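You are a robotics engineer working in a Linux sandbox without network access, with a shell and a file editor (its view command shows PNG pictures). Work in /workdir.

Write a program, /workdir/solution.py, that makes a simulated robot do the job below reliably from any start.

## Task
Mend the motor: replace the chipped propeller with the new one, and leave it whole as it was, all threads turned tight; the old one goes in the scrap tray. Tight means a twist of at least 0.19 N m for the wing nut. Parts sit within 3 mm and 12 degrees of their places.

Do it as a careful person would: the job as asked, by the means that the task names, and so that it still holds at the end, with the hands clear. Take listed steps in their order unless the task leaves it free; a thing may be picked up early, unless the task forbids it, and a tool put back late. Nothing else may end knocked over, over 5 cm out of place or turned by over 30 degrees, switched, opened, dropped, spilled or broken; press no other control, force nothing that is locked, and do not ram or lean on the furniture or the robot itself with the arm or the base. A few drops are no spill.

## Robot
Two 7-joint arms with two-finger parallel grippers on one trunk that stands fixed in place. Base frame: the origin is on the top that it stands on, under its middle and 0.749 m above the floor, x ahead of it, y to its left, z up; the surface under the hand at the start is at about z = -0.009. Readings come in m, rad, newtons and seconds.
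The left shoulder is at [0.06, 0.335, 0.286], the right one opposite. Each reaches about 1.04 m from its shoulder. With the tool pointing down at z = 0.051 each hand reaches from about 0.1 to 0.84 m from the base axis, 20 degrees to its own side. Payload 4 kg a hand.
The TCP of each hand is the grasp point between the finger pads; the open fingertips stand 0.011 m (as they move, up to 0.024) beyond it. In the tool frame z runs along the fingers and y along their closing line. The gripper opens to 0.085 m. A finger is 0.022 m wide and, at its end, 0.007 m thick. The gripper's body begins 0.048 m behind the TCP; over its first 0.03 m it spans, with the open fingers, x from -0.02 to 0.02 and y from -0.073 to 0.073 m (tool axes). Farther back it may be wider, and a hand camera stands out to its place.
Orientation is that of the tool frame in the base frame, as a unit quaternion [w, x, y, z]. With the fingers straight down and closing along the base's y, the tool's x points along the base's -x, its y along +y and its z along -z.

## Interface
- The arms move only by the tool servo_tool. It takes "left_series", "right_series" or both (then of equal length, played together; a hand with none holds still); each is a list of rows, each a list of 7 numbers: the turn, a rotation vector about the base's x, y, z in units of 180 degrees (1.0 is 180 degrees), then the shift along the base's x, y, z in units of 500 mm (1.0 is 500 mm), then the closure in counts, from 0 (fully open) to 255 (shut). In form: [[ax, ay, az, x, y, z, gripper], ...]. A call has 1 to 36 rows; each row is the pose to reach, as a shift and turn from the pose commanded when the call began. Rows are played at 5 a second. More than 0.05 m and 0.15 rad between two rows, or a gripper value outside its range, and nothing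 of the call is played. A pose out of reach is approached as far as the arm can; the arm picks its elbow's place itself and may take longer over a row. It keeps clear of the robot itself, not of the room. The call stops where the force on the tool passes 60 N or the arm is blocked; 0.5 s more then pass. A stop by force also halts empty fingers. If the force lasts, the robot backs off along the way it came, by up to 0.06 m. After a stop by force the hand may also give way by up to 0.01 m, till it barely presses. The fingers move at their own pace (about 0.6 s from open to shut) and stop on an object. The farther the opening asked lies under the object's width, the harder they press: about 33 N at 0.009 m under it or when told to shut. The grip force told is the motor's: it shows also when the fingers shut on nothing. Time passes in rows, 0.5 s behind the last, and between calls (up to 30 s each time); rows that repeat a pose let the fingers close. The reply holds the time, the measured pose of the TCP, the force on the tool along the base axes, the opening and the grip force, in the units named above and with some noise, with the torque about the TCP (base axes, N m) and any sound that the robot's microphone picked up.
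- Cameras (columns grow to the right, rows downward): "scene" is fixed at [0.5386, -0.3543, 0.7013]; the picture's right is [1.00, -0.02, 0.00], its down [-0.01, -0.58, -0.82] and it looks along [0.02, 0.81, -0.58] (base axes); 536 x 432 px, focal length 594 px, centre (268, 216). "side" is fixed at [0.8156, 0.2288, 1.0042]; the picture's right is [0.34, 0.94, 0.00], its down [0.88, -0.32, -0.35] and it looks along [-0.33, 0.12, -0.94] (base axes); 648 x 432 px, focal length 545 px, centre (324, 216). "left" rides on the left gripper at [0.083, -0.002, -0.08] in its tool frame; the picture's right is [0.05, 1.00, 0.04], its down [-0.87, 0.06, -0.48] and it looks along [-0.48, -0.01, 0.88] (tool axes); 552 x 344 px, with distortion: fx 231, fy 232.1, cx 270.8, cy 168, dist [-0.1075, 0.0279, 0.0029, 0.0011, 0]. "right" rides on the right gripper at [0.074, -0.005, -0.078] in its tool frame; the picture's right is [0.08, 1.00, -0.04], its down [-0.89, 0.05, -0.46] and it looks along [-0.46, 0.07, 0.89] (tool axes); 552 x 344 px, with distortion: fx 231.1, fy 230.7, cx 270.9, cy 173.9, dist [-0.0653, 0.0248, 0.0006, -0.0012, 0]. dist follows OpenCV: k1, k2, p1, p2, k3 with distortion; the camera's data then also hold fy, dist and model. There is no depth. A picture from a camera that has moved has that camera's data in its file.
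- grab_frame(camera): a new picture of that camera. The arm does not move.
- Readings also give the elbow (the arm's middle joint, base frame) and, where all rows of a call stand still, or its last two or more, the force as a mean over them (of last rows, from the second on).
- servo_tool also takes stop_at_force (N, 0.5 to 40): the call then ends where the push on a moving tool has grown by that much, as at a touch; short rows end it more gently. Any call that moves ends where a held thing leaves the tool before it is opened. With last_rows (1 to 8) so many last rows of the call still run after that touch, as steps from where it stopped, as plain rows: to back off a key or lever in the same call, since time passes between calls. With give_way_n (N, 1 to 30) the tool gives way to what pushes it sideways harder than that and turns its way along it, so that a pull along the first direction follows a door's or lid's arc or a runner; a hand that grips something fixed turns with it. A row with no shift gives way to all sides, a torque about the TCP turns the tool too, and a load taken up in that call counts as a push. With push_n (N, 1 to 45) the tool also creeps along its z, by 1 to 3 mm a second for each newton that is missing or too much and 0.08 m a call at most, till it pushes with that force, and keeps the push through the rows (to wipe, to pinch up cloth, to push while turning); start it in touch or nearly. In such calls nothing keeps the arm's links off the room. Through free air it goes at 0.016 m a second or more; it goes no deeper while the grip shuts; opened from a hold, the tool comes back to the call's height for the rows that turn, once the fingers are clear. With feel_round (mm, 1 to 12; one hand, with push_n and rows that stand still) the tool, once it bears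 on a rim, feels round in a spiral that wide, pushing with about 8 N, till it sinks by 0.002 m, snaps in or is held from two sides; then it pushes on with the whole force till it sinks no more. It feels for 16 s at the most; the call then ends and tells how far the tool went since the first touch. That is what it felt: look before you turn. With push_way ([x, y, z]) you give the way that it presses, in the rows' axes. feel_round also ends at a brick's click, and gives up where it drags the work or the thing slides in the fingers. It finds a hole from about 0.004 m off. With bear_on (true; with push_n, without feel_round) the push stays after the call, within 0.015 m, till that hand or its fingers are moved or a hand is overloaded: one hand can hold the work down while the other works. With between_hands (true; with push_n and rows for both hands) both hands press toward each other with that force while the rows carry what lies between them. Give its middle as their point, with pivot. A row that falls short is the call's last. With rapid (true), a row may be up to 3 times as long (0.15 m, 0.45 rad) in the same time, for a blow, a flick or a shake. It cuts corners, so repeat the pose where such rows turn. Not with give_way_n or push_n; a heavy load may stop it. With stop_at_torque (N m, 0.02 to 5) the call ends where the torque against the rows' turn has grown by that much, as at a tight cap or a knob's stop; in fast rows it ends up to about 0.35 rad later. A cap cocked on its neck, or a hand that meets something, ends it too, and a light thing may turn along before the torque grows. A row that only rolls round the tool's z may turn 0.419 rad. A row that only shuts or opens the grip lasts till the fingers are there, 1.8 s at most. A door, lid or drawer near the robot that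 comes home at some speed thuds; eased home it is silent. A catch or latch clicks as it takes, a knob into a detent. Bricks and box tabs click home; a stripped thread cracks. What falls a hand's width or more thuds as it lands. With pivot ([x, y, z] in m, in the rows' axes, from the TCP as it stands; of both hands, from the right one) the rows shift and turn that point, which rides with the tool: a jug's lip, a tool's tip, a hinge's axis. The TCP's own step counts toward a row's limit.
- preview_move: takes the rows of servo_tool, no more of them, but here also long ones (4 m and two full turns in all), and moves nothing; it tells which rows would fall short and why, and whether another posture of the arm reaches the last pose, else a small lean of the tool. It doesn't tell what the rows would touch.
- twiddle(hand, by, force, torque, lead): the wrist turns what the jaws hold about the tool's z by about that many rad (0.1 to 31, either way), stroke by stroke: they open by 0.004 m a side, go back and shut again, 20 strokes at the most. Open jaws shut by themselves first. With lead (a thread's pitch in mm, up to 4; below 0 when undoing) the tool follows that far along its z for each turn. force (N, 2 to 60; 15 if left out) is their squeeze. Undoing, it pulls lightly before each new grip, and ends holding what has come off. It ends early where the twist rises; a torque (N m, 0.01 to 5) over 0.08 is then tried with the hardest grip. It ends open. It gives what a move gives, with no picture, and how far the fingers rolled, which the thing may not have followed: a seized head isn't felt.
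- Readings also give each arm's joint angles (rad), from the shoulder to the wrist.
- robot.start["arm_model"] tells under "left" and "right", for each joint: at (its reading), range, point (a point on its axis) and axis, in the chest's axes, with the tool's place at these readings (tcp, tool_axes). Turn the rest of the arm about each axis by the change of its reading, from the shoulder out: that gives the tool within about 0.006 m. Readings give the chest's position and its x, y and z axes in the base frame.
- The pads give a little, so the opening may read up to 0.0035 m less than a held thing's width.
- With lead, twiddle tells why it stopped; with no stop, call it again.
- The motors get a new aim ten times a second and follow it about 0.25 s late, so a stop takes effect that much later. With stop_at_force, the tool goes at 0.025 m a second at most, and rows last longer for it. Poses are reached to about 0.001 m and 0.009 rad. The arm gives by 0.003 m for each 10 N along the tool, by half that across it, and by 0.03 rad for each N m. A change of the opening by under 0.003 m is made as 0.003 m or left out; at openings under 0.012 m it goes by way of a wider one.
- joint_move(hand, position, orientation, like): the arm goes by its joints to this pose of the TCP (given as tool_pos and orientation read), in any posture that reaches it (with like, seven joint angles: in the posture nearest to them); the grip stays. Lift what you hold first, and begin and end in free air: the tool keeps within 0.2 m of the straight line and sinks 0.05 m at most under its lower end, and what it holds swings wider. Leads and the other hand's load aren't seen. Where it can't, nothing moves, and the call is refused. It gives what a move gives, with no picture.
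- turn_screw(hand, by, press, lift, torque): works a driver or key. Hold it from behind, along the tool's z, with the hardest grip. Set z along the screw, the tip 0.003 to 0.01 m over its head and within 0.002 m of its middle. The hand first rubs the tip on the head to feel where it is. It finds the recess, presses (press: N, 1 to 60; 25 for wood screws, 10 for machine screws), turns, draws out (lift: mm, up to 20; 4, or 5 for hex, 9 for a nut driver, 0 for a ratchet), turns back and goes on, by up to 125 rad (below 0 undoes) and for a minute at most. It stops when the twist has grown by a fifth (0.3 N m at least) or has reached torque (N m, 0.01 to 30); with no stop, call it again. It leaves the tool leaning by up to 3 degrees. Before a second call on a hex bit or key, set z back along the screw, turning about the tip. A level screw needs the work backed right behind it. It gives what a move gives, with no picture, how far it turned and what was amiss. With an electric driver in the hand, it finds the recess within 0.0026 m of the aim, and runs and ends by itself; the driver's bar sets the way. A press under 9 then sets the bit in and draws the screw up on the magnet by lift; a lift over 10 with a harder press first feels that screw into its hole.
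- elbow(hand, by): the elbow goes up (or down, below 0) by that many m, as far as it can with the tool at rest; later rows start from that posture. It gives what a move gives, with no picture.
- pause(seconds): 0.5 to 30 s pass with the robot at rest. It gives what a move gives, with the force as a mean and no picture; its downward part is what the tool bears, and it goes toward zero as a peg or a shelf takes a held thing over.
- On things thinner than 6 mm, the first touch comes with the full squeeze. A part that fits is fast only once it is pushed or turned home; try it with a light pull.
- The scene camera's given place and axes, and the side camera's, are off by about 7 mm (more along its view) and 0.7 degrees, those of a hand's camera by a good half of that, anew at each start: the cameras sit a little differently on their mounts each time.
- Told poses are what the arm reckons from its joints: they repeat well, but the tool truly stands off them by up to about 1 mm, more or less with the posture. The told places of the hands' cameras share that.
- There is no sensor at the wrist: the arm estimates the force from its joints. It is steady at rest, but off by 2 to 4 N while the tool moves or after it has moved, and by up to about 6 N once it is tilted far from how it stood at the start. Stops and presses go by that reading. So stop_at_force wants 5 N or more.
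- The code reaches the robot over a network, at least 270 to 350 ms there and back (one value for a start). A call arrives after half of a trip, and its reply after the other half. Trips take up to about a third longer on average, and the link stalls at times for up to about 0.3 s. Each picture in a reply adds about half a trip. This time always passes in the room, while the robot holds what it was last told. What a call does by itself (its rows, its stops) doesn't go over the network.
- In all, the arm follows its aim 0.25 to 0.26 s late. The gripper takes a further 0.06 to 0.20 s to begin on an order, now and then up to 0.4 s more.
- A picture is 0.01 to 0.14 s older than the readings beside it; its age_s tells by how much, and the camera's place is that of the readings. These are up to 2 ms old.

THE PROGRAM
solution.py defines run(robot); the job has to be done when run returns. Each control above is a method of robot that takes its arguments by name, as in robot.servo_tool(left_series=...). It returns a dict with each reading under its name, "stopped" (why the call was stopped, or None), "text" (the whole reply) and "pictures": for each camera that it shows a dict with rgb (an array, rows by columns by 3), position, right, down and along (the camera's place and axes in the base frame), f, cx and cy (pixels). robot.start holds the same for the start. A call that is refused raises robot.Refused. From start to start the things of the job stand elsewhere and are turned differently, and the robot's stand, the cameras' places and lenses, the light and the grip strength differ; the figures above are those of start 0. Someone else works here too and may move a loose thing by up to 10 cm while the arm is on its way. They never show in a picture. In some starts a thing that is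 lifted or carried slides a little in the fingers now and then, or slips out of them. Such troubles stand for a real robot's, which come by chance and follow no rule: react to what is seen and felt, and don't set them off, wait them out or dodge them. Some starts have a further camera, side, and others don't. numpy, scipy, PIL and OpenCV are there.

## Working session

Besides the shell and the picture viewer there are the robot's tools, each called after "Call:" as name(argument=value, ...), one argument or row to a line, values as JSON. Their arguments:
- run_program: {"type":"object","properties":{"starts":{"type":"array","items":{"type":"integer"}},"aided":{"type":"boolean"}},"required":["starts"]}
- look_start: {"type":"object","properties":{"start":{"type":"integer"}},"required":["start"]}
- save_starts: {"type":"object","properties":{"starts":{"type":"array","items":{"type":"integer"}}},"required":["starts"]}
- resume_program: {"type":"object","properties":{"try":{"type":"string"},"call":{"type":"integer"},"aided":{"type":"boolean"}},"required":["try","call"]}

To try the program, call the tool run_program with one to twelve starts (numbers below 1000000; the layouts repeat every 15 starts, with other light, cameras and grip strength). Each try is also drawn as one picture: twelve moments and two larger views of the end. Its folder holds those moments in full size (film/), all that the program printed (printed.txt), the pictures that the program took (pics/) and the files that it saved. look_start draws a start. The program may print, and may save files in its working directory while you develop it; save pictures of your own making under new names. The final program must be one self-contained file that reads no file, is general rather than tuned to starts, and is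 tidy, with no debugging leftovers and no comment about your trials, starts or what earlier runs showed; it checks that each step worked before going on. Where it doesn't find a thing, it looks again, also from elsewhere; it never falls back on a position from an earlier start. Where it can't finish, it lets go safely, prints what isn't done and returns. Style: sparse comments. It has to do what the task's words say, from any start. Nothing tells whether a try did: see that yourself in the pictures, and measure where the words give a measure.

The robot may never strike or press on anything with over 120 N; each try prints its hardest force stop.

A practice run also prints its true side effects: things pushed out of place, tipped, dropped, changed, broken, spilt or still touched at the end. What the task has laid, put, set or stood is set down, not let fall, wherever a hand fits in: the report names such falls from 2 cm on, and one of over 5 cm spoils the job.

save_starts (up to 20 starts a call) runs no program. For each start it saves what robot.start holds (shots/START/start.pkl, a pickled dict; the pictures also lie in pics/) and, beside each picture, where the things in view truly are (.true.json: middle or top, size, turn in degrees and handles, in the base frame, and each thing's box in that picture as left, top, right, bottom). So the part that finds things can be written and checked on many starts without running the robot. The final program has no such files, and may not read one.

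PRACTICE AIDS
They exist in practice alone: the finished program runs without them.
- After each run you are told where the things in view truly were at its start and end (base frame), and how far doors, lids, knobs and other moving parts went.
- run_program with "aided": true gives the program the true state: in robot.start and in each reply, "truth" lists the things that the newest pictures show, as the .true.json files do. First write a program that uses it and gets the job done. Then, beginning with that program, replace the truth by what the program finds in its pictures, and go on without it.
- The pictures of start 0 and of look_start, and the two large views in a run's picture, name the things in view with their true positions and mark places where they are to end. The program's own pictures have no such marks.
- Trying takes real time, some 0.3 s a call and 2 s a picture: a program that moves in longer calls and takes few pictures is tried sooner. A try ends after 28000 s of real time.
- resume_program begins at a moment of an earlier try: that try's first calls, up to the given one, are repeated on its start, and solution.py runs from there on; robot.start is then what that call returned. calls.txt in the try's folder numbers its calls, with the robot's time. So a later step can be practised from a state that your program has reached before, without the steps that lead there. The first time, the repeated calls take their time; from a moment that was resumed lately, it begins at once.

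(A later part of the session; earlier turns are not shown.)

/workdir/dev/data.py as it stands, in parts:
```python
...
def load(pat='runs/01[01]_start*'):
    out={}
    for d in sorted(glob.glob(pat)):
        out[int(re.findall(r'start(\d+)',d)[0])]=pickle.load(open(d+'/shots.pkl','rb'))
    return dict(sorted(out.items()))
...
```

```bash
cd /workdir; head -c 29000 dev/p3_job.py
```

```text
class Part:
    """A loose part: its width in the fingers, its middle's depth beyond the TCP, the hand's yaws on it."""

    def __init__(self, name, shape, width, depth, sides, seat):
        self.name, self.shape, self.width, self.depth, self.sides = name, shape, width, depth, np.radians(sides)
        self.half, self.radius = shape.height / 2, np.hypot(*shape.points.T[:2]).max()
        self.seat = seat + self.half
        self.pose = None

    def stand(self, R):
        """How high its middle is over what it rests on."""
        return -np.min(self.shape.points @ R[2])


CARRY = 0.182
EITHER_WAY = [rz(yaw) @ face for yaw in (0, PI) for face in turns_of(1, [0, PI])]
BY_BLADE = turn([PI / 2 + 0.27, 0, 0]) @ turn([0, -PI / 2, 0])
CELL = 0.005
# Knuckles, wrist and camera in the tool frame; the motor's outline with its blades along x.
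HAND = np.array([box((-0.02, 0.02), (-0.073, 0.073), (-0.08, -0.045)),
                 box((-0.042, 0.042), (-0.047, 0.047), (-0.33, -0.08)),
                 box((0.055, 0.105), (-0.024, 0.024), (-0.095, -0.068))])
MOTOR = np.vstack([ring(0.04, 0.04, 8), ring(0.04, 0.07, 8), [SHAFT_END * UP],
                   box((-0.095, -0.06, -0.02, 0.02, 0.06, 0.095), (-0.02, 0.02), (0.095,))])


def hand_pose(pose, grip):
    """The TCP's pose for a part's pose; grip is the part's pose in the tool frame."""
    R = pose.R @ grip.R.T
    return pose.p - R @ grip.p, R


def grip_on(pose, p, R):
    return Pose((pose.p - p) @ R, R.T @ pose.R)


class Job:
    def __init__(self, robot):
        self.robot = robot
        self.arms = [Arm(robot, side) for side in ("left", "right")]
        self.arm, self.helper = self.arms
        self.fix = np.zeros(6)
        self.nut = Part("wing nut", NUT, 0.044, 0.017, [90, 270], NUT_SEAT)
        self.washer = Part("washer", WASHER, 0.028, 0.0215, np.arange(0, 360, 30), WASHER_SEAT)
        self.old = Part("chipped propeller", PROPELLER, 0.052, 0.011, [-15, 15, 165, 195], PROPELLER_SEAT)
        self.new = Part("new propeller", PROPELLER, 0.052, 0.011, [-15, 15, 165, 195], PROPELLER_SEAT)
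        self.held = self.grip = self.shaft = None

    # Seeing

    def look(self):
        arm = self.arm
        reply = self.robot.grab_frame(camera=arm.side)
        shot(self, reply)  #D
        return View(reply["pictures"][arm.side], self.fix, finger_boxes(arm.p, arm.R, arm.opening))

    def look_from(self, p, roll):
        self.arm.move(p, tool(self.arm.mid_yaw(p) + roll), rest=2)
        return self.look()

    def choose_arm(self, p):
        """Work with the arm that is nearer to p, and take the other out of its way."""
        self.arm, self.helper = sorted(self.arms, key=lambda arm: span(arm.shoulder, p))
        self.helper.step_aside()
        if self.arm.p[2] < 0.31:
            self.arm.move(at(self.arm.p, 0.315))

    def likely_places(self):
        hands = {arm.side: finger_boxes(arm.p, arm.R, arm.opening) for arm in self.arms}
        yield from motor_places([View(picture, fingers=hands.get(camera, ()))
                                 for camera, picture in self.robot.start["pictures"].items()])[:3]
        for angle in (0.6, 1.1, 0.1, -0.6, -1.1):
            p = at(0.58 * heading(angle), 0.4)
            self.choose_arm(p)
            yield from motor_places([self.look_from(p, roll) for roll in (-PI / 2, PI / 2)])[:2]

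    def find_motor(self):
        """Pictures of the motor from all round, with the rough poses of its nut and propeller."""
        for near in self.likely_places():
            if min(span(arm.shoulder, near) for arm in self.arms) > 0.68:
                continue
            self.choose_arm(near)
            way = 1 if self.arm.roll_now() > 0 else -1
            views = [self.look_from(at(near, 0.315), way * roll) for roll in (2.1, 0, -2.1)]
            found = next(filter(None, (motor_in(view, near) for view in views)), None)
            if found:
                p = found[0].p
                outward = heading(bearing(p - self.arm.shoulder))
                for roll, aside in ((-PI / 2, 0.05), (-PI / 2, 0), (0, 0), (PI / 2, 0), (PI / 2, 0.05)):
                    views.append(self.look_from(p + aside * outward + (0.052 + 0.6 * aside) * UP, way * roll))
                return (views, *found)
        raise Failed("the motor is nowhere in sight")

    def survey(self):
        views, nut, old = self.find_motor()
        arm = self.arm
        fix, nut = calibrate(views, nut, 0.01)
        saw('cal0', 'wing nut', nut)  #D

        # The fingertips on the wings give the height, which the pictures leave open.
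        arm.move(nut.p + 0.05 * UP, tool(self.wing_yaw(nut, PI / 4)), width=0.028)
        if not arm.move(nut.p + 0.02 * UP, speed=0.008, rest=0, stop_at_force=6):
            raise Failed("the wing nut is not where it was seen")
        show(arm, 'touch')  #D
        rise = arm.p[2] - tip_length(arm.opening) - self.nut.half - nut.p[2]
        arm.move(arm.p + 0.02 * UP)
        self.fix, nut = calibrate(views, Pose(nut.p + rise * UP, nut.R), 1e-4,
                                  fix + np.r_[views[0].axes[2] * rise, 0, 0, 0])
        self.nut.pose = nut
        self.old.pose = old = fit(PROPELLER, views, Pose(nut.p - 0.0375 * UP, old.R), ON_SHAFT)
        self.bench = old.p[2] - self.old.seat
        self.shaft, self.pin = at(nut.p, self.bench), yaw_of(old)
        self.motor = self.shaft + MOTOR @ rz(self.pin).T
        self.washer.pose = self.shaft_goals(self.washer)[0]
        self.slant = arm.slant(self.shaft + (self.nut.seat + self.nut.depth) * UP)
        saw('cal', 'wing nut', nut); saw('cal', 'chipped propeller', old); log('bench', self.bench, 'fix', self.fix.round(4), 'slant', np.degrees(turn_vector(self.slant)).round(1))  #D

        self.tray = self.tray_in(views[:3]) or self.search(self.tray_in, self.shaft, "scrap tray")
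        self.new.pose = self.part_in(self.new, views[:3])
        if not self.new.pose:
            self.find(self.new)
        saw('cal', 'scrap tray', self.tray); saw('cal', 'new propeller', self.new.pose)  #D
        self.map_bench(views[:3])

    def tray_in(self, views):
        peaks = [peak for view in views
                 for peak in outline_peaks(TRAY, view, at(view.eye, self.bench + 0.02), 0.42, 0.004, turns_of(45), 2)]
        tray = best_fit(TRAY, views, [Pose(at(peak.p, self.bench + 0.011), peak.R) for peak in peaks], LEVEL)
        return tray if tray.score > 0.3 else None

    def part_in(self, part, views):
        """The pose of a part, lying about in any way or back on the shaft, if the pictures show it."""
        z = self.bench + part.half + 0.003
        other = {self.old: self.new, self.new: self.old}.get(part)
        guesses = [Pose(view.on_level(view.project(guess.p), z + up), guess.R)
                   for view in views for guess in sightings(part.shape, view, z) for up in (0, 0.014)]
        guesses = [guess for guess in guesses if not other or span(guess.p, other.pose.p) > 0.04]
        poses = [self.at_rest(part, best_fit(part.shape, views, guesses, LOOSE))]
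        if part.pose and span(part.pose.p, self.shaft) < 0.02:
            poses.append(self.on_shaft(part, views, turns_of(20), part.seat + np.array([0, 0.008])))
        for pose in poses: saw('part_in', part.name, pose)  #D
        pose = max(poses, key=lambda pose: pose.score)
        return pose if pose.score > (0.55 if part is self.washer else 0.36) else None

    def at_rest(self, part, pose):
        """Take a pose that is all but flat as flat, and one that is all but on the bench as on it."""
        p, R, score = pose
        if part.radius * np.hypot(*R[:2, 2]) < 0.0035:
            R = swing(R[:, 2], np.sign(R[2, 2]) * UP) @ R
            if p[2] < self.bench + part.half + 0.005:
                p = at(p, self.bench + part.half)
        return Pose(p, R, score)

    def search(self, finder, near, name):
        """Look all round from over a place and from beside it, until the finder has something."""
        arm = self.arm
        for p in at(near, self.bench) + np.vstack([0.22 * UP, 0.32 * UP, ring(0.2, 0.32, 4)]):
            if arm.room(p, DOWN) > 0.01:
                arm.move(at(arm.p, p[2]))
                way = 1 if arm.roll_now() > 0 else -1
                found = finder([self.look_from(p, way * roll) for roll in (2.1, 0, -2.1)])
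                if found:
                    return found
        raise Failed(f"the {name} is nowhere in sight")

    def find(self, part):
        self.rise()
        self.arm.jaws(0.085)
        near = part.pose.p if part.pose else self.shaft
        part.pose = self.search(lambda views: self.part_in(part, views), near, part.name)

    def map_bench(self, views):
        """Note for each cell round the motor how far it lies inside the bare bench."""
        plans = [view.plan(self.shaft, 0.45, CELL) for view in views]
        self.grid = grid = plans[0][2]
        sample = footprint(grid, self.new.pose, 0.12, 0.08)
        bare, blocked = np.zeros_like(sample), np.zeros_like(sample)
        for image, valid, _ in sorted(plans, key=lambda plan: -np.sum(plan[1] & sample)):
            if np.sum(valid & sample) > 50:
                cells = bare_bench(image, valid & sample)
                bare, blocked = bare | valid & cells, blocked | valid & ~cells
                sample = bare & ~blocked
        free = ndimage.binary_opening(bare & ~blocked & ~footprint(grid, self.tray, 0.07, 0.13), iterations=2)
        labels, _ = ndimage.label(free)
        round_motor = np.linalg.norm(grid - self.shaft, axis=2) < 0.11
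        free &= np.isin(labels, labels[round_motor | footprint(grid, self.new.pose, 0.08, 0.06)])
        self.inside = CELL * (ndimage.distance_transform_edt(free) - ndimage.distance_transform_edt(~free))

    def bare_round(self, p):
        cell = np.round((p - self.grid[0, 0])[:2] / CELL).astype(int)
        return self.inside[tuple(np.clip(cell, 0, len(self.grid) - 1))]

    def on_shaft(self, part, views, turns, heights):
        """The pose of a part that sits on the shaft at about one of some heights."""
        return best_fit(part.shape, views, [Pose(self.shaft + z * UP, R) for z in heights for R in turns], ON_SHAFT)

    # Gripping and carrying

    def strain(self, pose, grip):
        """How awkward it is to hold a part in a pose: for the joints, and for keeping off the things about."""
        p, R = hand_pose(pose, grip)
        roll = abs(self.arm.roll(p, bearing(R[:, 1]) - PI / 2))
        corners = p + HAND @ R.T
        heights = corners[..., 2].min(1) - self.bench
        motor = (self.motor - p) @ R
        gap = np.maximum(HAND[:, :1] - motor, motor - HAND[:, -1:]).max(2).min()
        overhang = sum(max(0, -self.bare_round(middle)) for middle in corners.mean(1)[heights < 0.15])
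        lean = np.arccos(np.clip(-R[2, 2], -1, 1))
        return (200 * max(0, 0.008 - self.arm.room(p, R)) + 0.05 * roll + 10 * max(0, roll - 2.5)
                + 0.5 * lean * (1 + lean) + 100 * max(0, 0.015 - min(gap, heights.min())) + 3 * overhang)

    def easiest(self, goals, grip):
        """The cost of the goal that is easiest to reach and most upright, and that goal."""
        return min(((self.strain(goal, grip) + 1.3 * tilt_of(goal), goal) for goal in goals),
                   key=lambda option: option[0], default=(0, None))

    def choose_grip(self, part, goals, blocked=()):
        """The way to hold a part that suits both where it is and where it goes."""
        options = []
        on_side = part.shape is not PROPELLER and 0.6 < tilt_of(part.pose) < 2.9
        for side in bearing(part.pose.R[2]) + np.array([0, PI]) if on_side else part.sides:
            for lean in np.radians(np.arange(-180, 180, 3)):
                R = part.pose.R @ tool(side, lean)
                if R[2, 2] > -0.45 or part.shape is PROPELLER and abs(np.sin(lean)) > 0.46:
                    continue
                spare = part.stand(part.pose.R) - 0.0015 - np.abs(R[2, :2]) @ [0.011, part.width / 2 + 0.007]
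                depth = max(part.depth, tip_length(part.width) + spare / R[2, 2])
                grip = Pose(depth * UP, tool(side, lean).T)
                cost = self.strain(part.pose, grip) + self.easiest(goals, grip)[0] + 30 * depth
                cost += 0.1 * abs(np.sin(side)) * (part.shape is PROPELLER)
                cost += 2 * sum(abs(R[:, 1] @ line) > 0.95 for line in blocked)
                options.append((cost, grip))
        grip = min(options, key=lambda option: option[0], default=(0, None))[1]
        if not grip or self.arm.room(*hand_pose(part.pose, grip)) < 0:
            raise Failed(f"the {part.name} lies out of reach")
        return grip

    def check_hold(self):
        arm = self.arm
        if self.held and (arm.opening < self.held.width - 0.008 or "left the tool" in (arm.reply["stopped"] or "")):
            show(self.arm, 'DROPPED')  #D
            self.held.pose, self.held = self.held_pose(), None
            raise Lost

    def held_pose(self):
        return Pose(self.arm.p + self.arm.R @ self.grip.p, self.arm.R @ self.grip.R)

    def go(self, p, R=None, **options):
        stopped = self.arm.move(p, R, **options)
        show(self.arm, 'go')  #D
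        self.check_hold()
        if self.arm.reply["stopped"] and "stop_at_force" not in options:
            raise Failed(f"the arm was stopped: {stopped}")
        return stopped

    def lower(self, p, R, force=7):
        """Go slowly down toward a pose; True if something was met on the way."""
        return bool(self.go(p, R, speed=0.012, rest=0, stop_at_force=force))

    def rise(self):
        p, top = self.arm.aim[0], self.bench + CARRY
        if p[2] < top - 0.005:
            self.go(at(p, top), speed=0.05 if span(p, self.shaft) < 0.02 else 0.12, rest=0)

    def go_over(self, p, R, width=None):
        """Go at carrying height; where the straight way passes too near the shoulder, by a wider one."""
        arm = self.arm
        self.rise()
        for _ in range(3):
            self.go(at(p, self.bench + CARRY), R, width=width, speed=0.15)
            if span(arm.p, p) < 0.01:
                return
            self.go(arm.p + 0.08 * heading(bearing(arm.p - arm.shoulder)))
        raise Failed("the arm cannot reach")

    def close_on(self, part, grip):
        self.arm.jaws(0)
        show(self.arm, 'closed')  #D
        if abs(self.arm.opening - part.width) > 0.0035:
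            self.arm.jaws(part.width + 0.022)
            return False
        self.held, self.grip = part, grip
        return True

    def let_go(self):
        part, self.held = self.held, None
        self.arm.jaws(part.width + 0.016)

    def regard(self):
        """See how the held part lies in the fingers now; most likely it has only slid down or turned."""
        self.check_hold()
        arm, shape, held, views = self.arm, self.held.shape, self.held_pose(), [self.look()]
        slid = best_fit(shape, views, [Pose(held.p - drop * UP, held.R @ rz(yaw))
                                       for drop in (0, 0.004) for yaw in (0, -0.13, 0.13)], SLID)
        tipped = best_fit(shape, views, [Pose(slid.p + x * arm.R[:, 0], turn(tip * arm.R[:, 1]) @ slid.R)
                                         for x in (-0.004, 0, 0.004) for tip in (-0.25, 0, 0.25)], IN_HAND, arm.R)
        seen = tipped if tipped.score > slid.score + 0.1 else slid
        saw('regard', self.held.name, seen); log('   shift', ((seen.p - held.p) @ arm.R * 1e3).round(1), 'turn', np.degrees(turn_vector(seen.R @ held.R.T) @ arm.R).round(1), 'TIPPED' if seen is tipped else '')  #D
        if seen.score > 0.4:
            self.grip = grip_on(seen, arm.p, arm.R)

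    def is_mounted(self, part):
        return span(part.pose.p, self.shaft) < 0.004

    def still_there(self, part):
        """Look at a part again; False if it is not where it should be."""
        flat = abs(part.pose.R[2, 2]) > 0.9999 and part.pose.p[2] < self.bench + part.half + 0.005
        slack = ON_SHAFT if self.is_mounted(part) else LEVEL if flat else LOOSE
        pose = self.at_rest(part, fit(part.shape, [self.look()], part.pose, slack))
        saw('again', part.name, pose)  #D
        if pose.score > 0.35:
            part.pose = pose
        return pose.score > 0.35

    def pick_up(self, part, goals):
        """Take a part from where it lies, following it if it is moved meanwhile."""
        blocked = []
        for attempt in range(6):
            if attempt:
                self.find(part)
            if tilt_of(part.pose) > 0.6:
                goals = () if part.shape is PROPELLER else self.bench_goals(part)
            grip = self.choose_grip(part, goals, blocked)
            p, R = hand_pose(part.pose, grip)
            self.go_over(p - 0.11 * R[:, 2], R, width=part.width + 0.024)
            for back, options in ((0.055, {"speed": 0.12}), (0, {"speed": 0.025, "stop_at_force": 8})):
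                if not self.still_there(part):
                    break
                p, R = hand_pose(part.pose, grip)
                if self.go(p - back * R[:, 2], R, **options):
                    blocked.append(R[:, 1])
                    break
            else:
                if self.still_there(part):
                    self.arm.settle(*hand_pose(part.pose, grip))
                    if self.close_on(part, grip):
                        return
        raise Failed(f"the {part.name} could not be picked up")

    def turn_over(self, part):
        """Have the other hand take the held propeller by a blade, roll it over and give it back."""
        helper, middle = self.helper, at([0.42, 0], self.bench + 0.25)
        offered = rz(bearing(helper.shoulder - middle)) @ turn([0, -PI / 4, 0])
        _, pose = self.easiest([Pose(middle, offered @ R) for R in EITHER_WAY], self.grip)
        self.go_over(middle, self.arm.aim[1])
        self.go(*hand_pose(pose, self.grip))
        self.regard()
        p, R = hand_pose(pose, self.grip)
        self.go(p, R, speed=0.025)
        pinch, clear = (middle + out * offered[:, 0] for out in (0.078, 0.15))
        try:
            helper.move(clear, offered @ BY_BLADE, width=0.04)
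            show(helper, 'helper')  #D
            helper.move(pinch, speed=0.04)
            helper.jaws(0)
            show(helper, 'helper'); self.look()  #D
            if helper.opening < 0.001:
                raise Failed(f"the {part.name} could not be turned over")
            self.let_go()
            self.go(p - 0.06 * R[:, 2])
            helper.spin(pinch, offered @ BY_BLADE @ rz(PI))
            show(helper, 'helper')  #D
            part.pose = pose = Pose(middle, pose.R @ turn([PI, 0, 0]))
            self.go(p, speed=0.025, stop_at_force=10)
            if not self.close_on(part, grip_on(pose, p, R)):
                raise Lost
        finally:
            helper.jaws(0.04)
            helper.move(clear)
            helper.step_aside()
            show(helper, 'helper')  #D
        self.regard()
        self.go(middle, tool(self.arm.mid_yaw(middle)))

    def fetch(self, part, goals):
        """Take a part that lies about; one that has tumbled is first set the right way up."""
        for _ in range(4):
            self.pick_up(part, goals)
            askew = PI - tilt_of(self.grip)
            if part is self.new and askew > PI / 2:
                return self.turn_over(part)
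            if part.shape is PROPELLER or askew < (0.07 if part is self.nut else 0.4):
                return
            self.park(part)
            if not self.still_there(part):
                self.find(part)
        raise Failed(f"the {part.name} lies the wrong way up")

    def work_round(self, p, R, push, radius, twist=0.0):
        """Circle round the line through p with a light push along it, to free a part that catches on the shaft."""
        centre = at(p, self.arm.p[2] + push)
        angles = np.linspace(0, 2 * PI, 25 if twist else 9)
        self.arm.play([(centre + radius * heading(a), rz(twist * np.sin(a)) @ R) for a in angles] + [(centre, R)])
        show(self.arm, 'WORKED')  #D
        self.check_hold()

    def draw_up(self, p, R):
        """Slide the held part up and off the shaft."""
        for attempt in range(8):
            if not self.go(at(p, self.bench + CARRY), R, speed=0.025, stop_at_force=8 + 4 * attempt):
                return
            self.work_round(p, R, 0.0025, 0.001 + 0.0002 * attempt)
        raise Failed(f"the {self.held.name} does not come off the shaft")

    def pull_off(self, part, goals):
        grip = self.choose_grip(part, goals)
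        p, R = hand_pose(part.pose, grip)
        self.go_over(p, R, width=part.width + 0.022)
        self.go(p + 0.025 * UP, R, speed=0.08)
        self.arm.settle(p + 0.025 * UP, R, 0.001)
        self.go(p, R, speed=0.02, stop_at_force=8)
        if self.arm.p[2] > p[2] + 0.002 or not self.close_on(part, grip):
            raise Lost
        self.draw_up(p, R)

    def set_down(self, goal):
        """Lower the held part into a pose until it bears; False if it does not bear there."""
        self.go(*hand_pose(Pose(goal.p + 0.035 * UP, goal.R), self.grip), speed=0.12)
        self.regard()
        p, R = hand_pose(goal, self.grip)
        self.go(p + 0.03 * UP, R, speed=0.05)
        if self.lower(p - 0.01 * UP, R) and self.arm.p[2] < p[2] + 0.005:
            self.let_go()
        self.rise()
        return not self.held

    def bench_goals(self, part):
        """Poses for a part on the bare bench near the motor, within easy reach and clear of the other things."""
        def distance(p):
            return np.linalg.norm((self.grid - p)[..., :2], axis=2)

        clear = self.inside
        for other in {self.nut, self.washer, self.old, self.new} - {part}:
            clear = np.minimum(clear, distance(other.pose.p) - max(other.radius, 0.03))
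        away, out = distance(self.shaft), distance(self.arm.shoulder)
        cost = np.where((away > 0.13) & (out > 0.28) & (out < 0.66) & (clear > max(part.radius, 0.025)),
                        away + 0.3 * np.abs(self.grid[..., 1]) - 5 * np.minimum(clear, 0.06), np.inf)
        if np.isinf(cost.min()):
            raise Failed("there is no free place on the bench")
        spot = self.grid[np.unravel_index(np.argmin(cost), cost.shape)]
        turns = [rz(back) @ R for back in (0, PI) for R in turns_of(6, np.arange(4) * PI / 2)]
        return [Pose(spot + part.stand(R) * UP, R) for R in turns]

    def looks_bare(self, spot):
        view, held, shape = self.look(), self.held_pose(), self.held.shape
        view.fingers += [held.p + 1.1 * shape.points[piece] @ held.R.T for piece in shape.pieces]
        image, valid, _ = view.plan(spot, 0.025, CELL)
        valid = ndimage.binary_erosion(valid, iterations=2, border_value=1)
        log('spot', spot.round(3), 'clear', self.bare_round(spot), 'valid', valid.mean(), valid.any() and np.mean(valid & ~bare_bench(image, valid)))  #D
        return not valid.any() or np.mean(valid & ~bare_bench(image, valid)) < 0.1

    def park(self, part):
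        for _ in range(5):
            _, goal = self.easiest(self.bench_goals(part), self.grip)
            spot = at(goal.p, self.bench)
            self.go_over(*hand_pose(goal, self.grip))
            if self.looks_bare(spot) and self.set_down(goal):
                part.pose = goal
                return
            self.inside = np.minimum(self.inside, np.linalg.norm(self.grid - spot, axis=2) - 0.03)
        raise Failed(f"the {part.name} could not be set down")

    # The steps of the job

    def transfer(self, part, put, goals=()):
        """Take a part and put it somewhere; look for it and begin again if it does not end there."""
        keep(self, put.__name__.strip("<>") + '_' + part.name)  #D
        for _ in range(6):
            with suppress(Lost):
                log('== take', part.name)  #D
                if not self.is_mounted(part):
                    self.fetch(part, goals)
                elif part is self.nut:
                    self.undo_nut()
                else:
                    self.pull_off(part, goals)
                log('== put', part.name)  #D
                put(part)
                if self.still_there(part):
                    return
            print(f"The {part.name} is not where it should be; looking for it.")
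            keep(self, 'drop%d' % self.arm.reply['time'])  #D
            self.find(part)
        raise Failed(f"the {part.name} keeps getting away")

    def tray_goals(self):
        p = at(self.tray.p, self.bench + 0.003 + self.old.half)
        return [Pose(p, self.tray.R @ rz(PI / 2) @ R) for R in EITHER_WAY]

    def shaft_goals(self, part):
        yaws = self.pin + (np.array([0, PI]) if part.shape is PROPELLER else np.arange(12) * PI / 6)
        return [Pose(self.shaft + part.seat * UP, rz(yaw)) for yaw in yaws]

    def scrap(self, part):
        for _ in range(4):
            _, goal = self.easiest(self.tray_goals(), self.grip)
            self.go_over(*hand_pose(goal, self.grip))
            tray = fit(TRAY, [self.look()], self.tray, LEVEL)
            saw('tray', 'scrap tray', tray)  #D
            if tray.score > 0.2 and span(tray.p, self.tray.p) < 0.012 and self.set_down(goal):
                part.pose = goal
                return
            self.tray = self.search(self.tray_in, self.shaft, "scrap tray")
        raise Failed("the chipped propeller could not be set down in the tray")

    def onto_shaft(self, goal):
        """Bring the held part down over the shaft's end; returns the hand's pose for the goal, and if it is on."""
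        arm, part = self.arm, self.held
        self.go_over(*hand_pose(goal, self.grip))
        self.regard()
        p, R = hand_pose(goal, self.grip)
        end = p[2] + SHAFT_END + part.half - part.seat
        entered = end - (0.001 if part is self.nut else 0.0035)
        self.go(at(p, end + 0.008), R, speed=0.04)
        arm.settle(at(p, end + 0.008), R)
        self.lower(p - 0.006 * UP, R)
        log('past end', part.name, round((end - arm.p[2]) * 1e3, 1))  #D
        if arm.p[2] > entered:
            self.work_round(p, R, -0.002, 0.0012)
            self.lower(p - 0.006 * UP, R)
        if arm.p[2] > entered:
            arm.play([arm.aim] * 3, push_n=10, feel_round=5, push_way=[0, 0, -1])
            show(self.arm, 'FEEL')  #D
            p = at(arm.p, p[2]) if arm.p[2] < entered else p
            self.lower(p - 0.006 * UP, R)
        return p, R, arm.p[2] < entered

    def mount(self, part):
        """Slide the held part down to its seat; if it will not go, set it aside to be gripped afresh."""
        _, goal = self.easiest(self.shaft_goals(part), self.grip)
        p, R, entered = self.onto_shaft(goal)
        for attempt in range(6 * entered):
            held = self.held_pose()
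            felt = held.p[2] - goal.p[2]
            if felt < 0.012:
                seen = self.on_shaft(part, [self.look()], [rz(yaw_of(held))], [part.seat + felt / 2])
                saw('mounted', part.name, seen); log('over seat', round((seen.p[2] - goal.p[2]) * 1e3, 1), round((held.p[2] - goal.p[2]) * 1e3, 1))  #D
                if seen.p[2] - goal.p[2] < (0.003 if felt < 0.002 else 0.002):
                    part.pose = goal
                    self.let_go()
                    return self.rise()
            on_pin = felt < 0.012 and part is self.new
            self.work_round(p, R, -0.0025, 0.001 + 0.0002 * attempt, 0.08 * attempt * on_pin)
            self.lower(p - 0.006 * UP, R, 7 + 3 * attempt)
        self.draw_up(p, R)
        self.park(part)
        raise Lost

    def wing_yaw(self, nut, roll):
        """The hand's yaw for gripping the nut by its wing tips, as near to a roll of the wrist as may be."""
        wanted = self.arm.mid_yaw(nut.p) + roll
        return wanted + wrap(yaw_of(nut) + PI / 2 - wanted, PI)

    def grip_wings(self, roll):
        """Take the nut on the shaft by its wing tips."""
        nut, grip = self.nut, Pose(self.nut.depth * UP, tool(PI / 2).T)
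        for attempt in range(3):
            pose = Pose(at(self.shaft, nut.pose.p[2]), self.slant @ rz(self.wing_yaw(nut.pose, roll) - PI / 2))
            p, R = hand_pose(pose, grip)
            if np.linalg.norm(self.arm.p - p) > 0.006:
                self.go_over(p, R, width=nut.width + 0.018)
                self.go(p, R, speed=0.025, stop_at_force=8)
            else:
                self.arm.spin(p, R)
            self.arm.settle(p, R, 0.001)
            if self.close_on(nut, grip):
                nut.pose = pose
                return
            self.rise()
            self.see_nut()
        raise Failed("the wing nut cannot be gripped")

    def see_nut(self):
        """Check on the nut on the shaft; returns how far it stands over its seat."""
        nut = self.nut
        for _ in range(2):
            seen = self.on_shaft(nut, [self.look()], rz(yaw_of(nut.pose)) @ turns_of(6), [nut.pose.p[2] - self.bench])
            saw('nut', 'wing nut', seen); log('   height', round((nut.pos
```

```bash
cd /workdir; tail -c +28300 dev/p3_job.py; cat dev/x3.py; cat lg.sh lg2.sh; cat dev/ed.py
```

```text
        self.go(p, R, speed=0.025, stop_at_force=8)
            else:
                self.arm.spin(p, R)
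            self.arm.settle(p, R, 0.001)
            if self.close_on(nut, grip):
                nut.pose = pose
                return
            self.rise()
            self.see_nut()
        raise Failed("the wing nut cannot be gripped")

    def see_nut(self):
        """Check on the nut on the shaft; returns how far it stands over its seat."""
        nut = self.nut
        for _ in range(2):
            seen = self.on_shaft(nut, [self.look()], rz(yaw_of(nut.pose)) @ turns_of(6), [nut.pose.p[2] - self.bench])
            saw('nut', 'wing nut', seen); log('   height', round((nut.pose.p[2] - self.bench - nut.seat) * 1e3, 1), 'seen', round((seen.p[2] - self.bench - nut.seat) * 1e3, 1))  #D
            if seen.score > 0.4:
                nut.pose = Pose((nut.pose.p + seen.p) / 2, seen.R)
                return nut.pose.p[2] - self.bench - nut.seat
            self.rise()
        raise Lost

    def turn_nut(self, angle, step, **options):
        """Turn the held nut about the shaft, following its thread; True if the turn was stopped."""
        p, R = self.nut.pose[:2]
        angles = np.linspace(0, angle, int(np.ceil(abs(angle) / step)) + 1)[1:]
        stopped = self.arm.play([hand_pose(Pose(p + PITCH * a / (2 * PI) * UP, R @ rz(a)), self.grip)
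                                 for a in [*angles, angle]], **options)
        show(self.arm, 'turned')  #D
        if stopped:
            angle += wrap(yaw_of(self.held_pose()) - bearing((R @ rz(angle))[:, 0]) + angle / 2) - angle / 2
        self.nut.pose = Pose(p + PITCH * angle / (2 * PI) * UP, R @ rz(angle))
        return bool(stopped)

    def nut_is_fast(self):
        """Try the held nut with a light pull."""
        p, R = hand_pose(self.nut.pose, self.grip)
        z = self.arm.p[2]
        self.go(at(p, z + 0.0035), R, speed=0.01)
        log('   pulled', round((self.arm.p[2] - z) * 1e3, 1))  #D
        if self.arm.p[2] > z + 0.0007:
            return False
        self.go(at(p, z), R, speed=0.04, rest=0)
        return True

    def undo_nut(self):
        height = self.nut.pose.p[2] - self.bench - self.nut.seat
        for _ in range(24):
            self.grip_wings(-1.0)
            self.turn_nut(PI / 2 - self.arm.roll_now(), 0.38)
            if height > 0.005 and not self.nut_is_fast():
                return self.draw_up(*self.arm.aim)
            self.let_go()
            height = self.see_nut()
        raise Failed("the wing nut does not come off")

    def start_nut(self, nut):
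        """Set the held nut on the shaft and turn it until the thread holds it."""
        for attempt in range(5):
            wings = (tool(self.arm.mid_yaw(self.shaft) + 2.4) @ self.grip.R)[:, 0]
            R = self.slant @ rz(bearing(wings))
            self.onto_shaft(Pose(self.shaft + nut.seat * UP, R))
            nut.pose = Pose(self.shaft if attempt % 2 == 0 else self.held_pose().p, R)
            for _ in range(2):
                nut.pose = Pose(at(nut.pose.p, self.held_pose().p[2] - 0.002), nut.pose.R)
                self.turn_nut(-2.4, 0.14, stop_at_torque=0.45)
            if self.nut_is_fast():
                nut.pose = Pose(at(self.shaft, self.held_pose().p[2]), nut.pose.R)
                return self.let_go()
        raise Failed("the wing nut does not take the thread")

    def let_go_of_twist(self):
        """The twist that the hand had on the nut, from what is lost of it on letting go."""
        before = self.arm.read("moment")[2]
        self.let_go()
        log('   twist', round(before - self.arm.read("moment")[2], 2))  #D
        return before - self.arm.read("moment")[2]

    def screw_on(self, nut):
        """Run the nut down by half turns, then tighten it in small steps."""
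        self.start_nut(nut)
        twist = 0.0
        for _ in range(40):
            height = self.see_nut()
            if twist > 0.36 and height < 0.0025:
                return self.rise()
            snug = twist > 0.16
            self.grip_wings(max(self.arm.roll_now(), -0.5) if snug else 1.0)
            if not snug:
                step, torque = (0.1, 0.27) if height < 0.0025 else (0.38, 0.45)
                snug = self.turn_nut(-PI / 2 - self.arm.roll_now(), step, stop_at_torque=torque)
            if snug:
                self.turn_nut(-0.1, 0.035)
            twist = self.let_go_of_twist()
        raise Failed("the wing nut does not get tight")

    def check_tray(self):
        self.go(at(self.old.pose.p, self.bench + 0.25))
        if not self.still_there(self.old):
            self.find(self.old)
            self.tray = self.search(self.tray_in, self.tray.p, "scrap tray")
        if not footprint(self.old.pose.p, self.tray, 0.035, 0.04):
            self.transfer(self.old, self.scrap, self.tray_goals())

    def withdraw(self):
        """Leave the work with an empty hand; what it holds is set down, or left on the shaft if it sticks there."""
        arm = self.arm
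        with suppress(Failed, Lost, self.robot.Refused):
            if self.held and not self.go(at(arm.p, self.bench + CARRY), speed=0.025, stop_at_force=10):
                self.park(self.held)
        with suppress(self.robot.Refused):
            if self.held:
                arm.move(at(arm.p, self.bench), speed=0.02, stop_at_force=7)
                self.let_go()
            arm.move(at(arm.p, max(arm.p[2], 0.3)), speed=0.05)

    def steps(self):
        nut, washer, old, new = self.nut, self.washer, self.old, self.new
        return [("find the motor", self.survey),
                ("take off the wing nut", lambda: self.transfer(nut, self.park)),
                ("take off the washer", lambda: self.transfer(washer, self.park)),
                ("scrap the chipped propeller", lambda: self.transfer(old, self.scrap, self.tray_goals())),
                ("fit the new propeller", lambda: self.transfer(new, self.mount, self.shaft_goals(new))),
                ("fit the washer", lambda: self.transfer(washer, self.mount, self.shaft_goals(washer))),
                ("screw the wing nut tight", lambda: self.transfer(nut, self.screw_on)),
                ("check the scrap tray", self.check_tray)]


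def run(robot):
    job = Job(robot)
    steps = job.steps()
    try:
        while steps:
            steps[0][1]()
            steps.pop(0)
        print("The propeller is replaced and the wing nut is tight.")
    except (Failed, robot.Refused) as error:
        print(f"Stopped: {error}. Not done: {', '.join(name for name, _ in steps)}.")
    job.withdraw()
def run(robot):
    job=Job(robot); job.survey()
    try:
        job.transfer(job.new, lambda part:(job.turn_over(part), job.park(part)))
        job.transfer(job.new, job.park)
    except (Failed,robot.Refused) as e: print('FAILED',e)
    job.withdraw()
#!/bin/bash
sed 's/err \[[^]]*\] //; s/F \[[^]]*\] //; s/lean \[[^]]*\] //; s/; the commanded.*//; s/stopped in row/row/; s/(left hand): //; s/(right hand): //; s/the force on the tool changed by as much as was asked/force/' | cut -c1-200
#!/bin/bash
sed 's/; the commanded.*//; s/the force on the tool changed by as much as was aske.*/force/; s/stopped in row/row/; s/(left hand): //; s/(right hand): //; s/the held thing left.*/LEFT/' | cut -c1-190
import re
class F:
    def __init__(s,p): s.p='/workdir/dev/'+p; s.t=open(s.p).read()
    def rep(s,a,b):
        assert s.t.count(a)==1,(s.t.count(a),a); s.t=s.t.replace(a,b); s.save()
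    def method(s,name,new,ind='    '):
        m=re.search(r'^%sdef %s\(.*?(?=^%s[^ \n]|^[^ \n]|\Z)'%(ind,name,ind),s.t,re.S|re.M); assert m,name
        tail='\n'*(len(m.group(0))-len(m.group(0).rstrip('\n')))
        s.t=s.t[:m.start()]+(new.strip('\n')+tail if new else '')+s.t[m.end():]; s.save()
    def func(s,name,new): s.method(name,new,'')
    def save(s): open(s.p,'w').write(s.t)
```

```bash
cd /workdir; ls runs/021_start11 runs/021_start11/film; cat runs/021_start11/printed.txt; cat runs/021_start11/log.txt | ./lg.sh | cut -c1-200
```

```text
runs/021_start11:
calls.txt
film
film.png
log.txt
meta.pkl
pics
printed.txt
solution.py
state_lambda_new_propeller.pkl
state_park_new_propeller.pkl

runs/021_start11/film:
00_0s.png
01_16s.png
02_37s.png
03_56s.png
04_79s.png
05_91s.png
06_112s.png
07_126s.png
08_152s.png
09_169s.png
10_203s.png
11_217s.png
cal0 wing nut #7 [ 0.2296 -0.3726  0.1215] yaw 95.7 tilt 0.0 score 0.72 ERR [-0.4 -0.6 -0.5] yaw -0.3 tilt 0
   touch t=47.7 p [ 0.2296 -0.3728  0.1562] yaw -174.3 roll 0.35 Mz 0.17 open 0.0281 row 13 force
cal wing nut #7 [ 0.2296 -0.3726  0.1224] yaw 95.7 tilt 0.0 score 0.72 ERR [-0.4 -0.6  0.4] yaw -0.3 tilt 0
cal chipped propeller #7 [ 0.2296 -0.3728  0.0859] yaw 95.6 tilt 0.0 score 0.55 ERR [-0.4 -0.8  0.9] yaw -0.4 tilt 0
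bench -0.001059202508321519 fix [ 0.0018 -0.0038 -0.0032 -0.004  -0.0004 -0.0056] slant [0.6 2.2 0. ]
part_in new propeller #7 [ 0.1574 -0.1238  0.0159] yaw -4.0 tilt 0.0 score 0.56 ERR [-0.6 -0.8  0.9] yaw 0.0 tilt 0
cal scrap tray #7 [ 0.278  -0.5655  0.0099] yaw 87.2 tilt 0.0 score 0.54 ERR [ 3.  -0.5  0.9] yaw 0.2 tilt 0
cal new propeller #7 [ 0.1574 -0.1238  0.0159] yaw -4.0 tilt 0.0 score 0.56 ERR [-0.6 -0.8  0.9] yaw 0.0 tilt 0
STATE lambda_new propeller t=49.3
== take new propeller
   go t=56.5 p [ 0.169  -0.1213  0.1807] yaw -169.1 roll -0.89 Mz 0.14 open 0.0762  
again new propeller #8 [ 0.1572 -0.1242  0.0159] yaw -3.9 tilt 0.0 score 0.77 ERR [-0.8 -1.2  0.9] yaw 0.1 tilt 0
   go t=59.3 p [ 0.1638 -0.1231  0.0808] yaw -169.1 roll -0.91 Mz 0.2 open 0.0762  
again new propeller #9 [ 0.1578 -0.124   0.0159] yaw -3.9 tilt 0.0 score 0.71 ERR [-0.2 -1.   0.9] yaw 0.1 tilt 0
   go t=63.0 p [ 0.1582 -0.1244  0.0268] yaw -169.1 roll -0.93 Mz 0.06 open 0.0762  
again new propeller #10 [ 0.1577 -0.1239  0.0159] yaw -3.9 tilt 0.0 score 0.72 ERR [-0.3 -0.9  0.9] yaw 0.1 tilt 0
   closed t=66.6 p [ 0.1591 -0.1236  0.0267] yaw -169.1 roll -0.93 Mz 0.04 open 0.0503  
== put new propeller
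   go t=69.2 p [ 0.1598 -0.1235  0.181 ] yaw -169.1 roll -0.93 Mz 0.23 open 0.0503  
   go t=72.6 p [0.4201 0.0006 0.1804] yaw -169.1 roll -0.55 Mz 0.25 open 0.0503  
   go t=78.8 p [ 0.4257 -0.0044  0.2571] yaw -28.2 roll 1.92 Mz 0.08 open 0.0503  
regard new propeller #11 [0.4206 0.0003 0.2485] yaw 137.5 tilt 45.0 score 0.75 ERR [-0.4 -0.7  0.5] yaw -0.5 tilt 45
   shift [ 0.  -0.3  0.1] turn [ 0.1  0.  -0.1] 
   go t=80.8 p [ 0.4258 -0.0045  0.2571] yaw -28.4 roll 1.92 Mz 0.08 open 0.0503  
   helper t=85.0 p [0.3417 0.0716 0.356 ] yaw -117.0 roll 1.84 Mz -0.03 open 0.0403  
   helper t=89.3 p [0.3789 0.0365 0.304 ] yaw -117.6 roll 1.84 Mz -0.12 open 0.0041  
   go t=92.9 p [ 0.4523 -0.0311  0.3037] yaw -28.2 roll 2.00 Mz -0.1 open 0.0688  
   helper t=96.2 p [0.3791 0.0369 0.3044] yaw 62.6 roll -1.30 Mz -0.01 open 0.0041  
   go t=99.8 p [ 0.4253 -0.0042  0.2574] yaw -28.2 roll 1.92 Mz -0.09 open 0.0684  
   closed t=101.7 p [ 0.4254 -0.0058  0.257 ] yaw -28.1 roll 1.92 Mz -0.09 open 0.0511  
   helper t=112.4 p [0.3599 0.3297 0.4206] yaw 180.0 roll 0.00 Mz 0.06 open 0.04  
regard new propeller #13 [0.4186 0.0015 0.2475] yaw 137.6 tilt 132.4 score 0.64 ERR [-0.4 -0.5  0.5] yaw -0.4 tilt 132
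   shift [1.5 1.1 2.6] turn [-0.5  2.5  0.1] TIPPED
   go t=118.3 p [0.4203 0.0005 0.2483] yaw -137.4 roll 0.00 Mz 0.17 open 0.0511  
   go t=120.8 p [ 0.2899 -0.0015  0.1801] yaw -135.1 roll -0.18 Mz 0.2 open 0.0511  
spot [ 0.29  -0.003 -0.001] clear 0.10062305898749055 valid 0.008264462809917356 0.0
   go t=123.7 p [ 0.2896 -0.0017  0.0642] yaw -135.1 roll -0.18 Mz 0.25 open 0.0511  
regard new propeller #15 [ 0.2892 -0.0022  0.0509] yaw 30.1 tilt 179.9 score 0.65 ERR [ 0.2 -0.2 -0.1] yaw 0.1 tilt 180
   shift [-0.2 -0.7 -0.4] turn [-0.  -0.  -0.1] 
   go t=125.6 p [ 0.2909 -0.0018  0.059 ] yaw -135.1 roll -0.18 Mz 0.12 open 0.0511  
   go t=129.6 p [ 0.2905 -0.0017  0.029 ] yaw -135.1 roll -0.18 Mz 0.12 open 0.0511 row 16 force
   go t=133.7 p [ 0.2904 -0.0018  0.1813] yaw -135.1 roll -0.18 Mz 0.06 open 0.0681  
again new propeller #16 [ 0.2895 -0.003   0.0159] yaw 29.8 tilt 180.0 score 0.69 
STATE park_new propeller t=133.7
== take new propeller
   go t=136.0 p [ 0.2901 -0.0025  0.1808] yaw -135.2 roll -0.18 Mz 0.31 open 0.0759  
again new propeller #17 [ 0.2895 -0.0029  0.0159] yaw 29.8 tilt 180.0 score 0.69 
   go t=138.9 p [ 0.2902 -0.002   0.0819] yaw -135.2 roll -0.18 Mz 0.08 open 0.0759  
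again new propeller #18 [ 0.2899 -0.0028  0.0159] yaw 29.8 tilt 180.0 score 0.64 
   go t=142.8 p [ 0.29   -0.0018  0.0271] yaw -135.2 roll -0.18 Mz 0.23 open 0.0759  
again new propeller #19 [ 0.29   -0.0024  0.0159] yaw 29.8 tilt 180.0 score 0.58 
   closed t=149.0 p [ 0.2902 -0.0018  0.0272] yaw -135.2 roll -0.18 Mz 0.21 open 0.0511  
   go t=151.6 p [ 0.2899 -0.0022  0.1822] yaw -135.2 roll -0.18 Mz 0.07 open 0.0511  
   go t=154.0 p [0.4202 0.0002 0.1809] yaw -135.2 roll 0.04 Mz 0.03 open 0.0511  
   go t=158.5 p [ 0.4265 -0.0054  0.257 ] yaw 152.6 roll -1.21 Mz -0.04 open 0.0511  
regard new propeller #20 [0.4203 0.0004 0.2496] yaw -42.5 tilt 135.1 score 0.24 ERR [ 0.3 -0.6 -0.4] yaw -0.5 tilt 135
   shift [-0.7 -0.3  0.3] turn [-0.1 -0.  -0.1] 
   go t=160.6 p [ 0.4263 -0.005   0.257 ] yaw 152.7 roll -1.21 Mz -0.05 open 0.0511  
   helper t=164.8 p [0.3418 0.0711 0.3552] yaw -117.2 roll 1.84 Mz -0.32 open 0.04  
   helper t=169.0 p [0.3794 0.0374 0.3047] yaw -117.2 roll 1.84 Mz -0.09 open 0.0044  
   go t=172.7 p [ 0.4574 -0.0342  0.2993] yaw 152.7 roll -1.12 Mz 0.22 open 0.0681  
   helper t=176.2 p [0.379  0.0367 0.3042] yaw 62.6 roll -1.30 Mz 0.1 open 0.0044  
   go t=179.7 p [ 0.4256 -0.0054  0.2569] yaw 152.7 roll -1.21 Mz 0.26 open 0.0681  
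   closed t=181.4 p [ 0.426  -0.006   0.2569] yaw 152.7 roll -1.21 Mz 0.23 open 0.05  
   helper t=192.1 p [0.3599 0.3297 0.4206] yaw -179.9 roll 0.00 Mz 0.16 open 0.04  
regard new propeller #22 [ 0.4202 -0.0008  0.2503] yaw -42.5 tilt 45.1 score 0.41 ERR [ 0.2 -0.8  0.3] yaw -0.5 tilt 43
   shift [-0.8 -0.1 -0.8] turn [0.2 0.  0.2] 
   go t=197.3 p [0.4204 0.0001 0.2488] yaw -137.5 roll -0.00 Mz 0.11 open 0.05  
== put new propeller
   go t=199.7 p [ 0.2907 -0.0021  0.1807] yaw -135.0 roll -0.17 Mz 0.12 open 0.05  
spot [ 0.29  -0.003 -0.001] clear 0.10062305898749055 valid 0.049586776859504134 0.0
   go t=202.6 p [ 0.2906 -0.0018  0.0613] yaw -135.0 roll -0.17 Mz 0.15 open 0.05  
regard new propeller #24 [ 0.2897 -0.0027  0.0507] yaw 30.0 tilt 1.7 score 0.73 ERR [-0.3 -0.7  0.7] yaw 0.0 tilt 2
   shift [-0.5  0.1  0.4] turn [-0.6  1.5 -0.2] TIPPED
   go t=204.5 p [ 0.2905 -0.0017  0.0566] yaw -135.0 roll -0.17 Mz 0.12 open 0.05  
   go t=208.5 p [ 0.2907 -0.0014  0.0261] yaw -135.0 roll -0.17 Mz 0.3 open 0.05 row 16 force
   go t=212.5 p [ 0.2912 -0.0016  0.1811] yaw -135.1 roll -0.17 Mz 0.08 open 0.0688  
again new propeller #25 [ 0.2899 -0.0028  0.0159] yaw 30.0 tilt 0.0 score 0.72 ERR [-0.1 -0.8  0.9] yaw -0.0 tilt 0
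```

View /workdir/runs/021_start11/film.png

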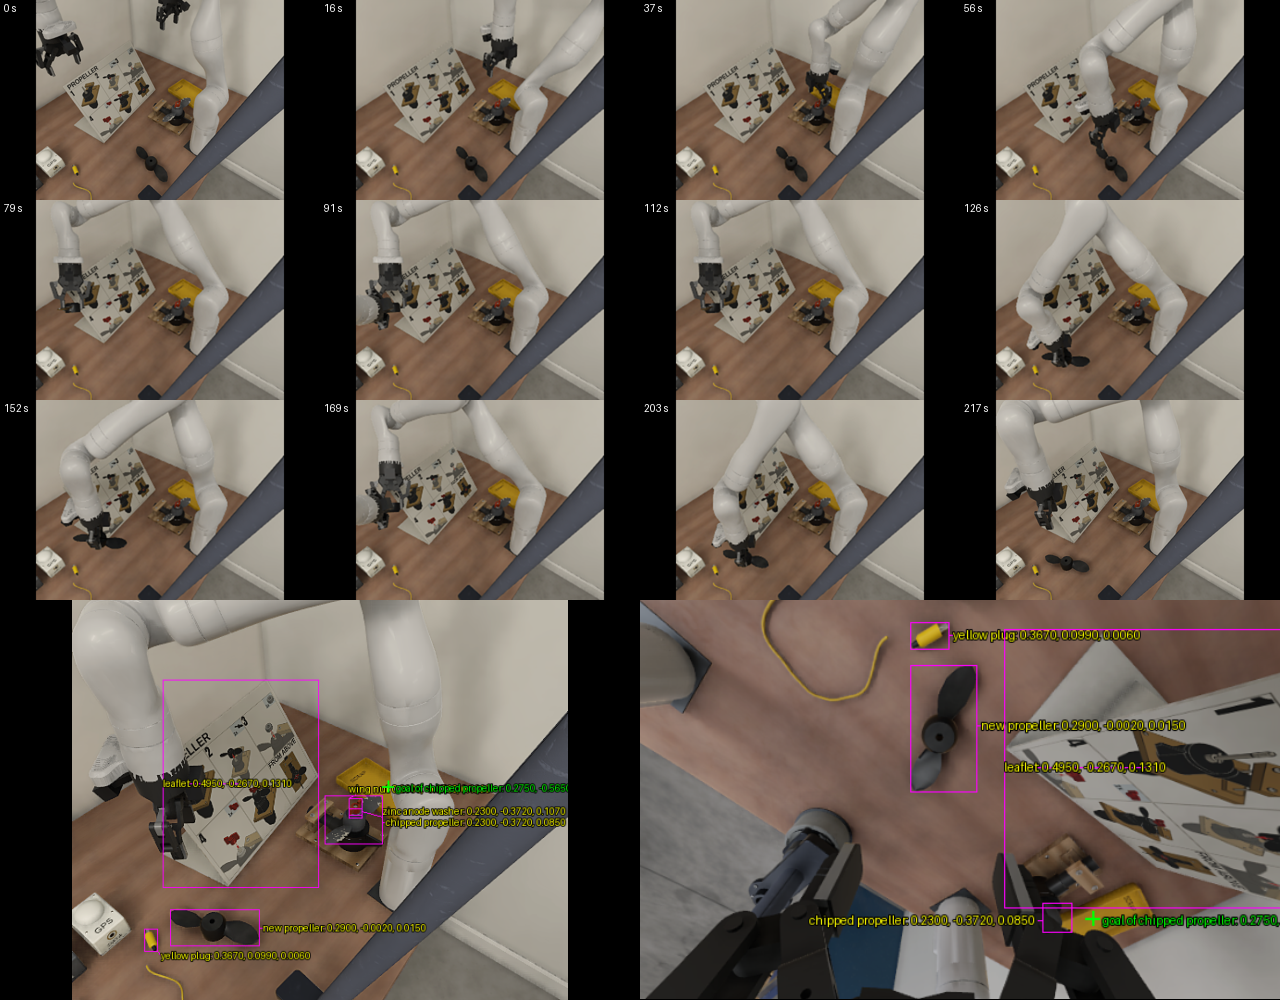

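```bash
cd /workdir; python3 - <<'E'
import pickle
for d in ['021_start11','020_start11','019_start11','018_start11']:
    try: m=pickle.load(open(f'runs/{d}/meta.pkl','rb'))
    except Exception as e: print(d,e); continue
    print(d)
    last=None
    for i,s in enumerate(m):
        for t in s['truth'] or []:
            if 'leaflet' in t['name']:
                c=(t.get('centre') or t.get('top'),t['yaw'])
                if c!=last: print(i,round(s['time'],1),t['name'],c, t.get('size'))
                last=c
E
```

```text
021_start11
0 10.6 leaflet ([0.516, -0.246, 0.131], -80.0) [0.42, 0.193, 0.265]
20 158.5 leaflet ([0.501, -0.252, 0.131], -77.0) [0.42, 0.193, 0.265]
22 181.4 leaflet ([0.495, -0.267, 0.131], -76.0) [0.42, 0.193, 0.265]
020_start11
0 10.6 leaflet ([0.516, -0.246, 0.131], -80.0) [0.42, 0.193, 0.265]
019_start11
0 8.0 leaflet ([0.516, -0.246, 0.131], -80.0) [0.42, 0.193, 0.265]
018_start11
0 8.0 leaflet ([0.516, -0.246, 0.131], -80.0) [0.42, 0.193, 0.265]
```

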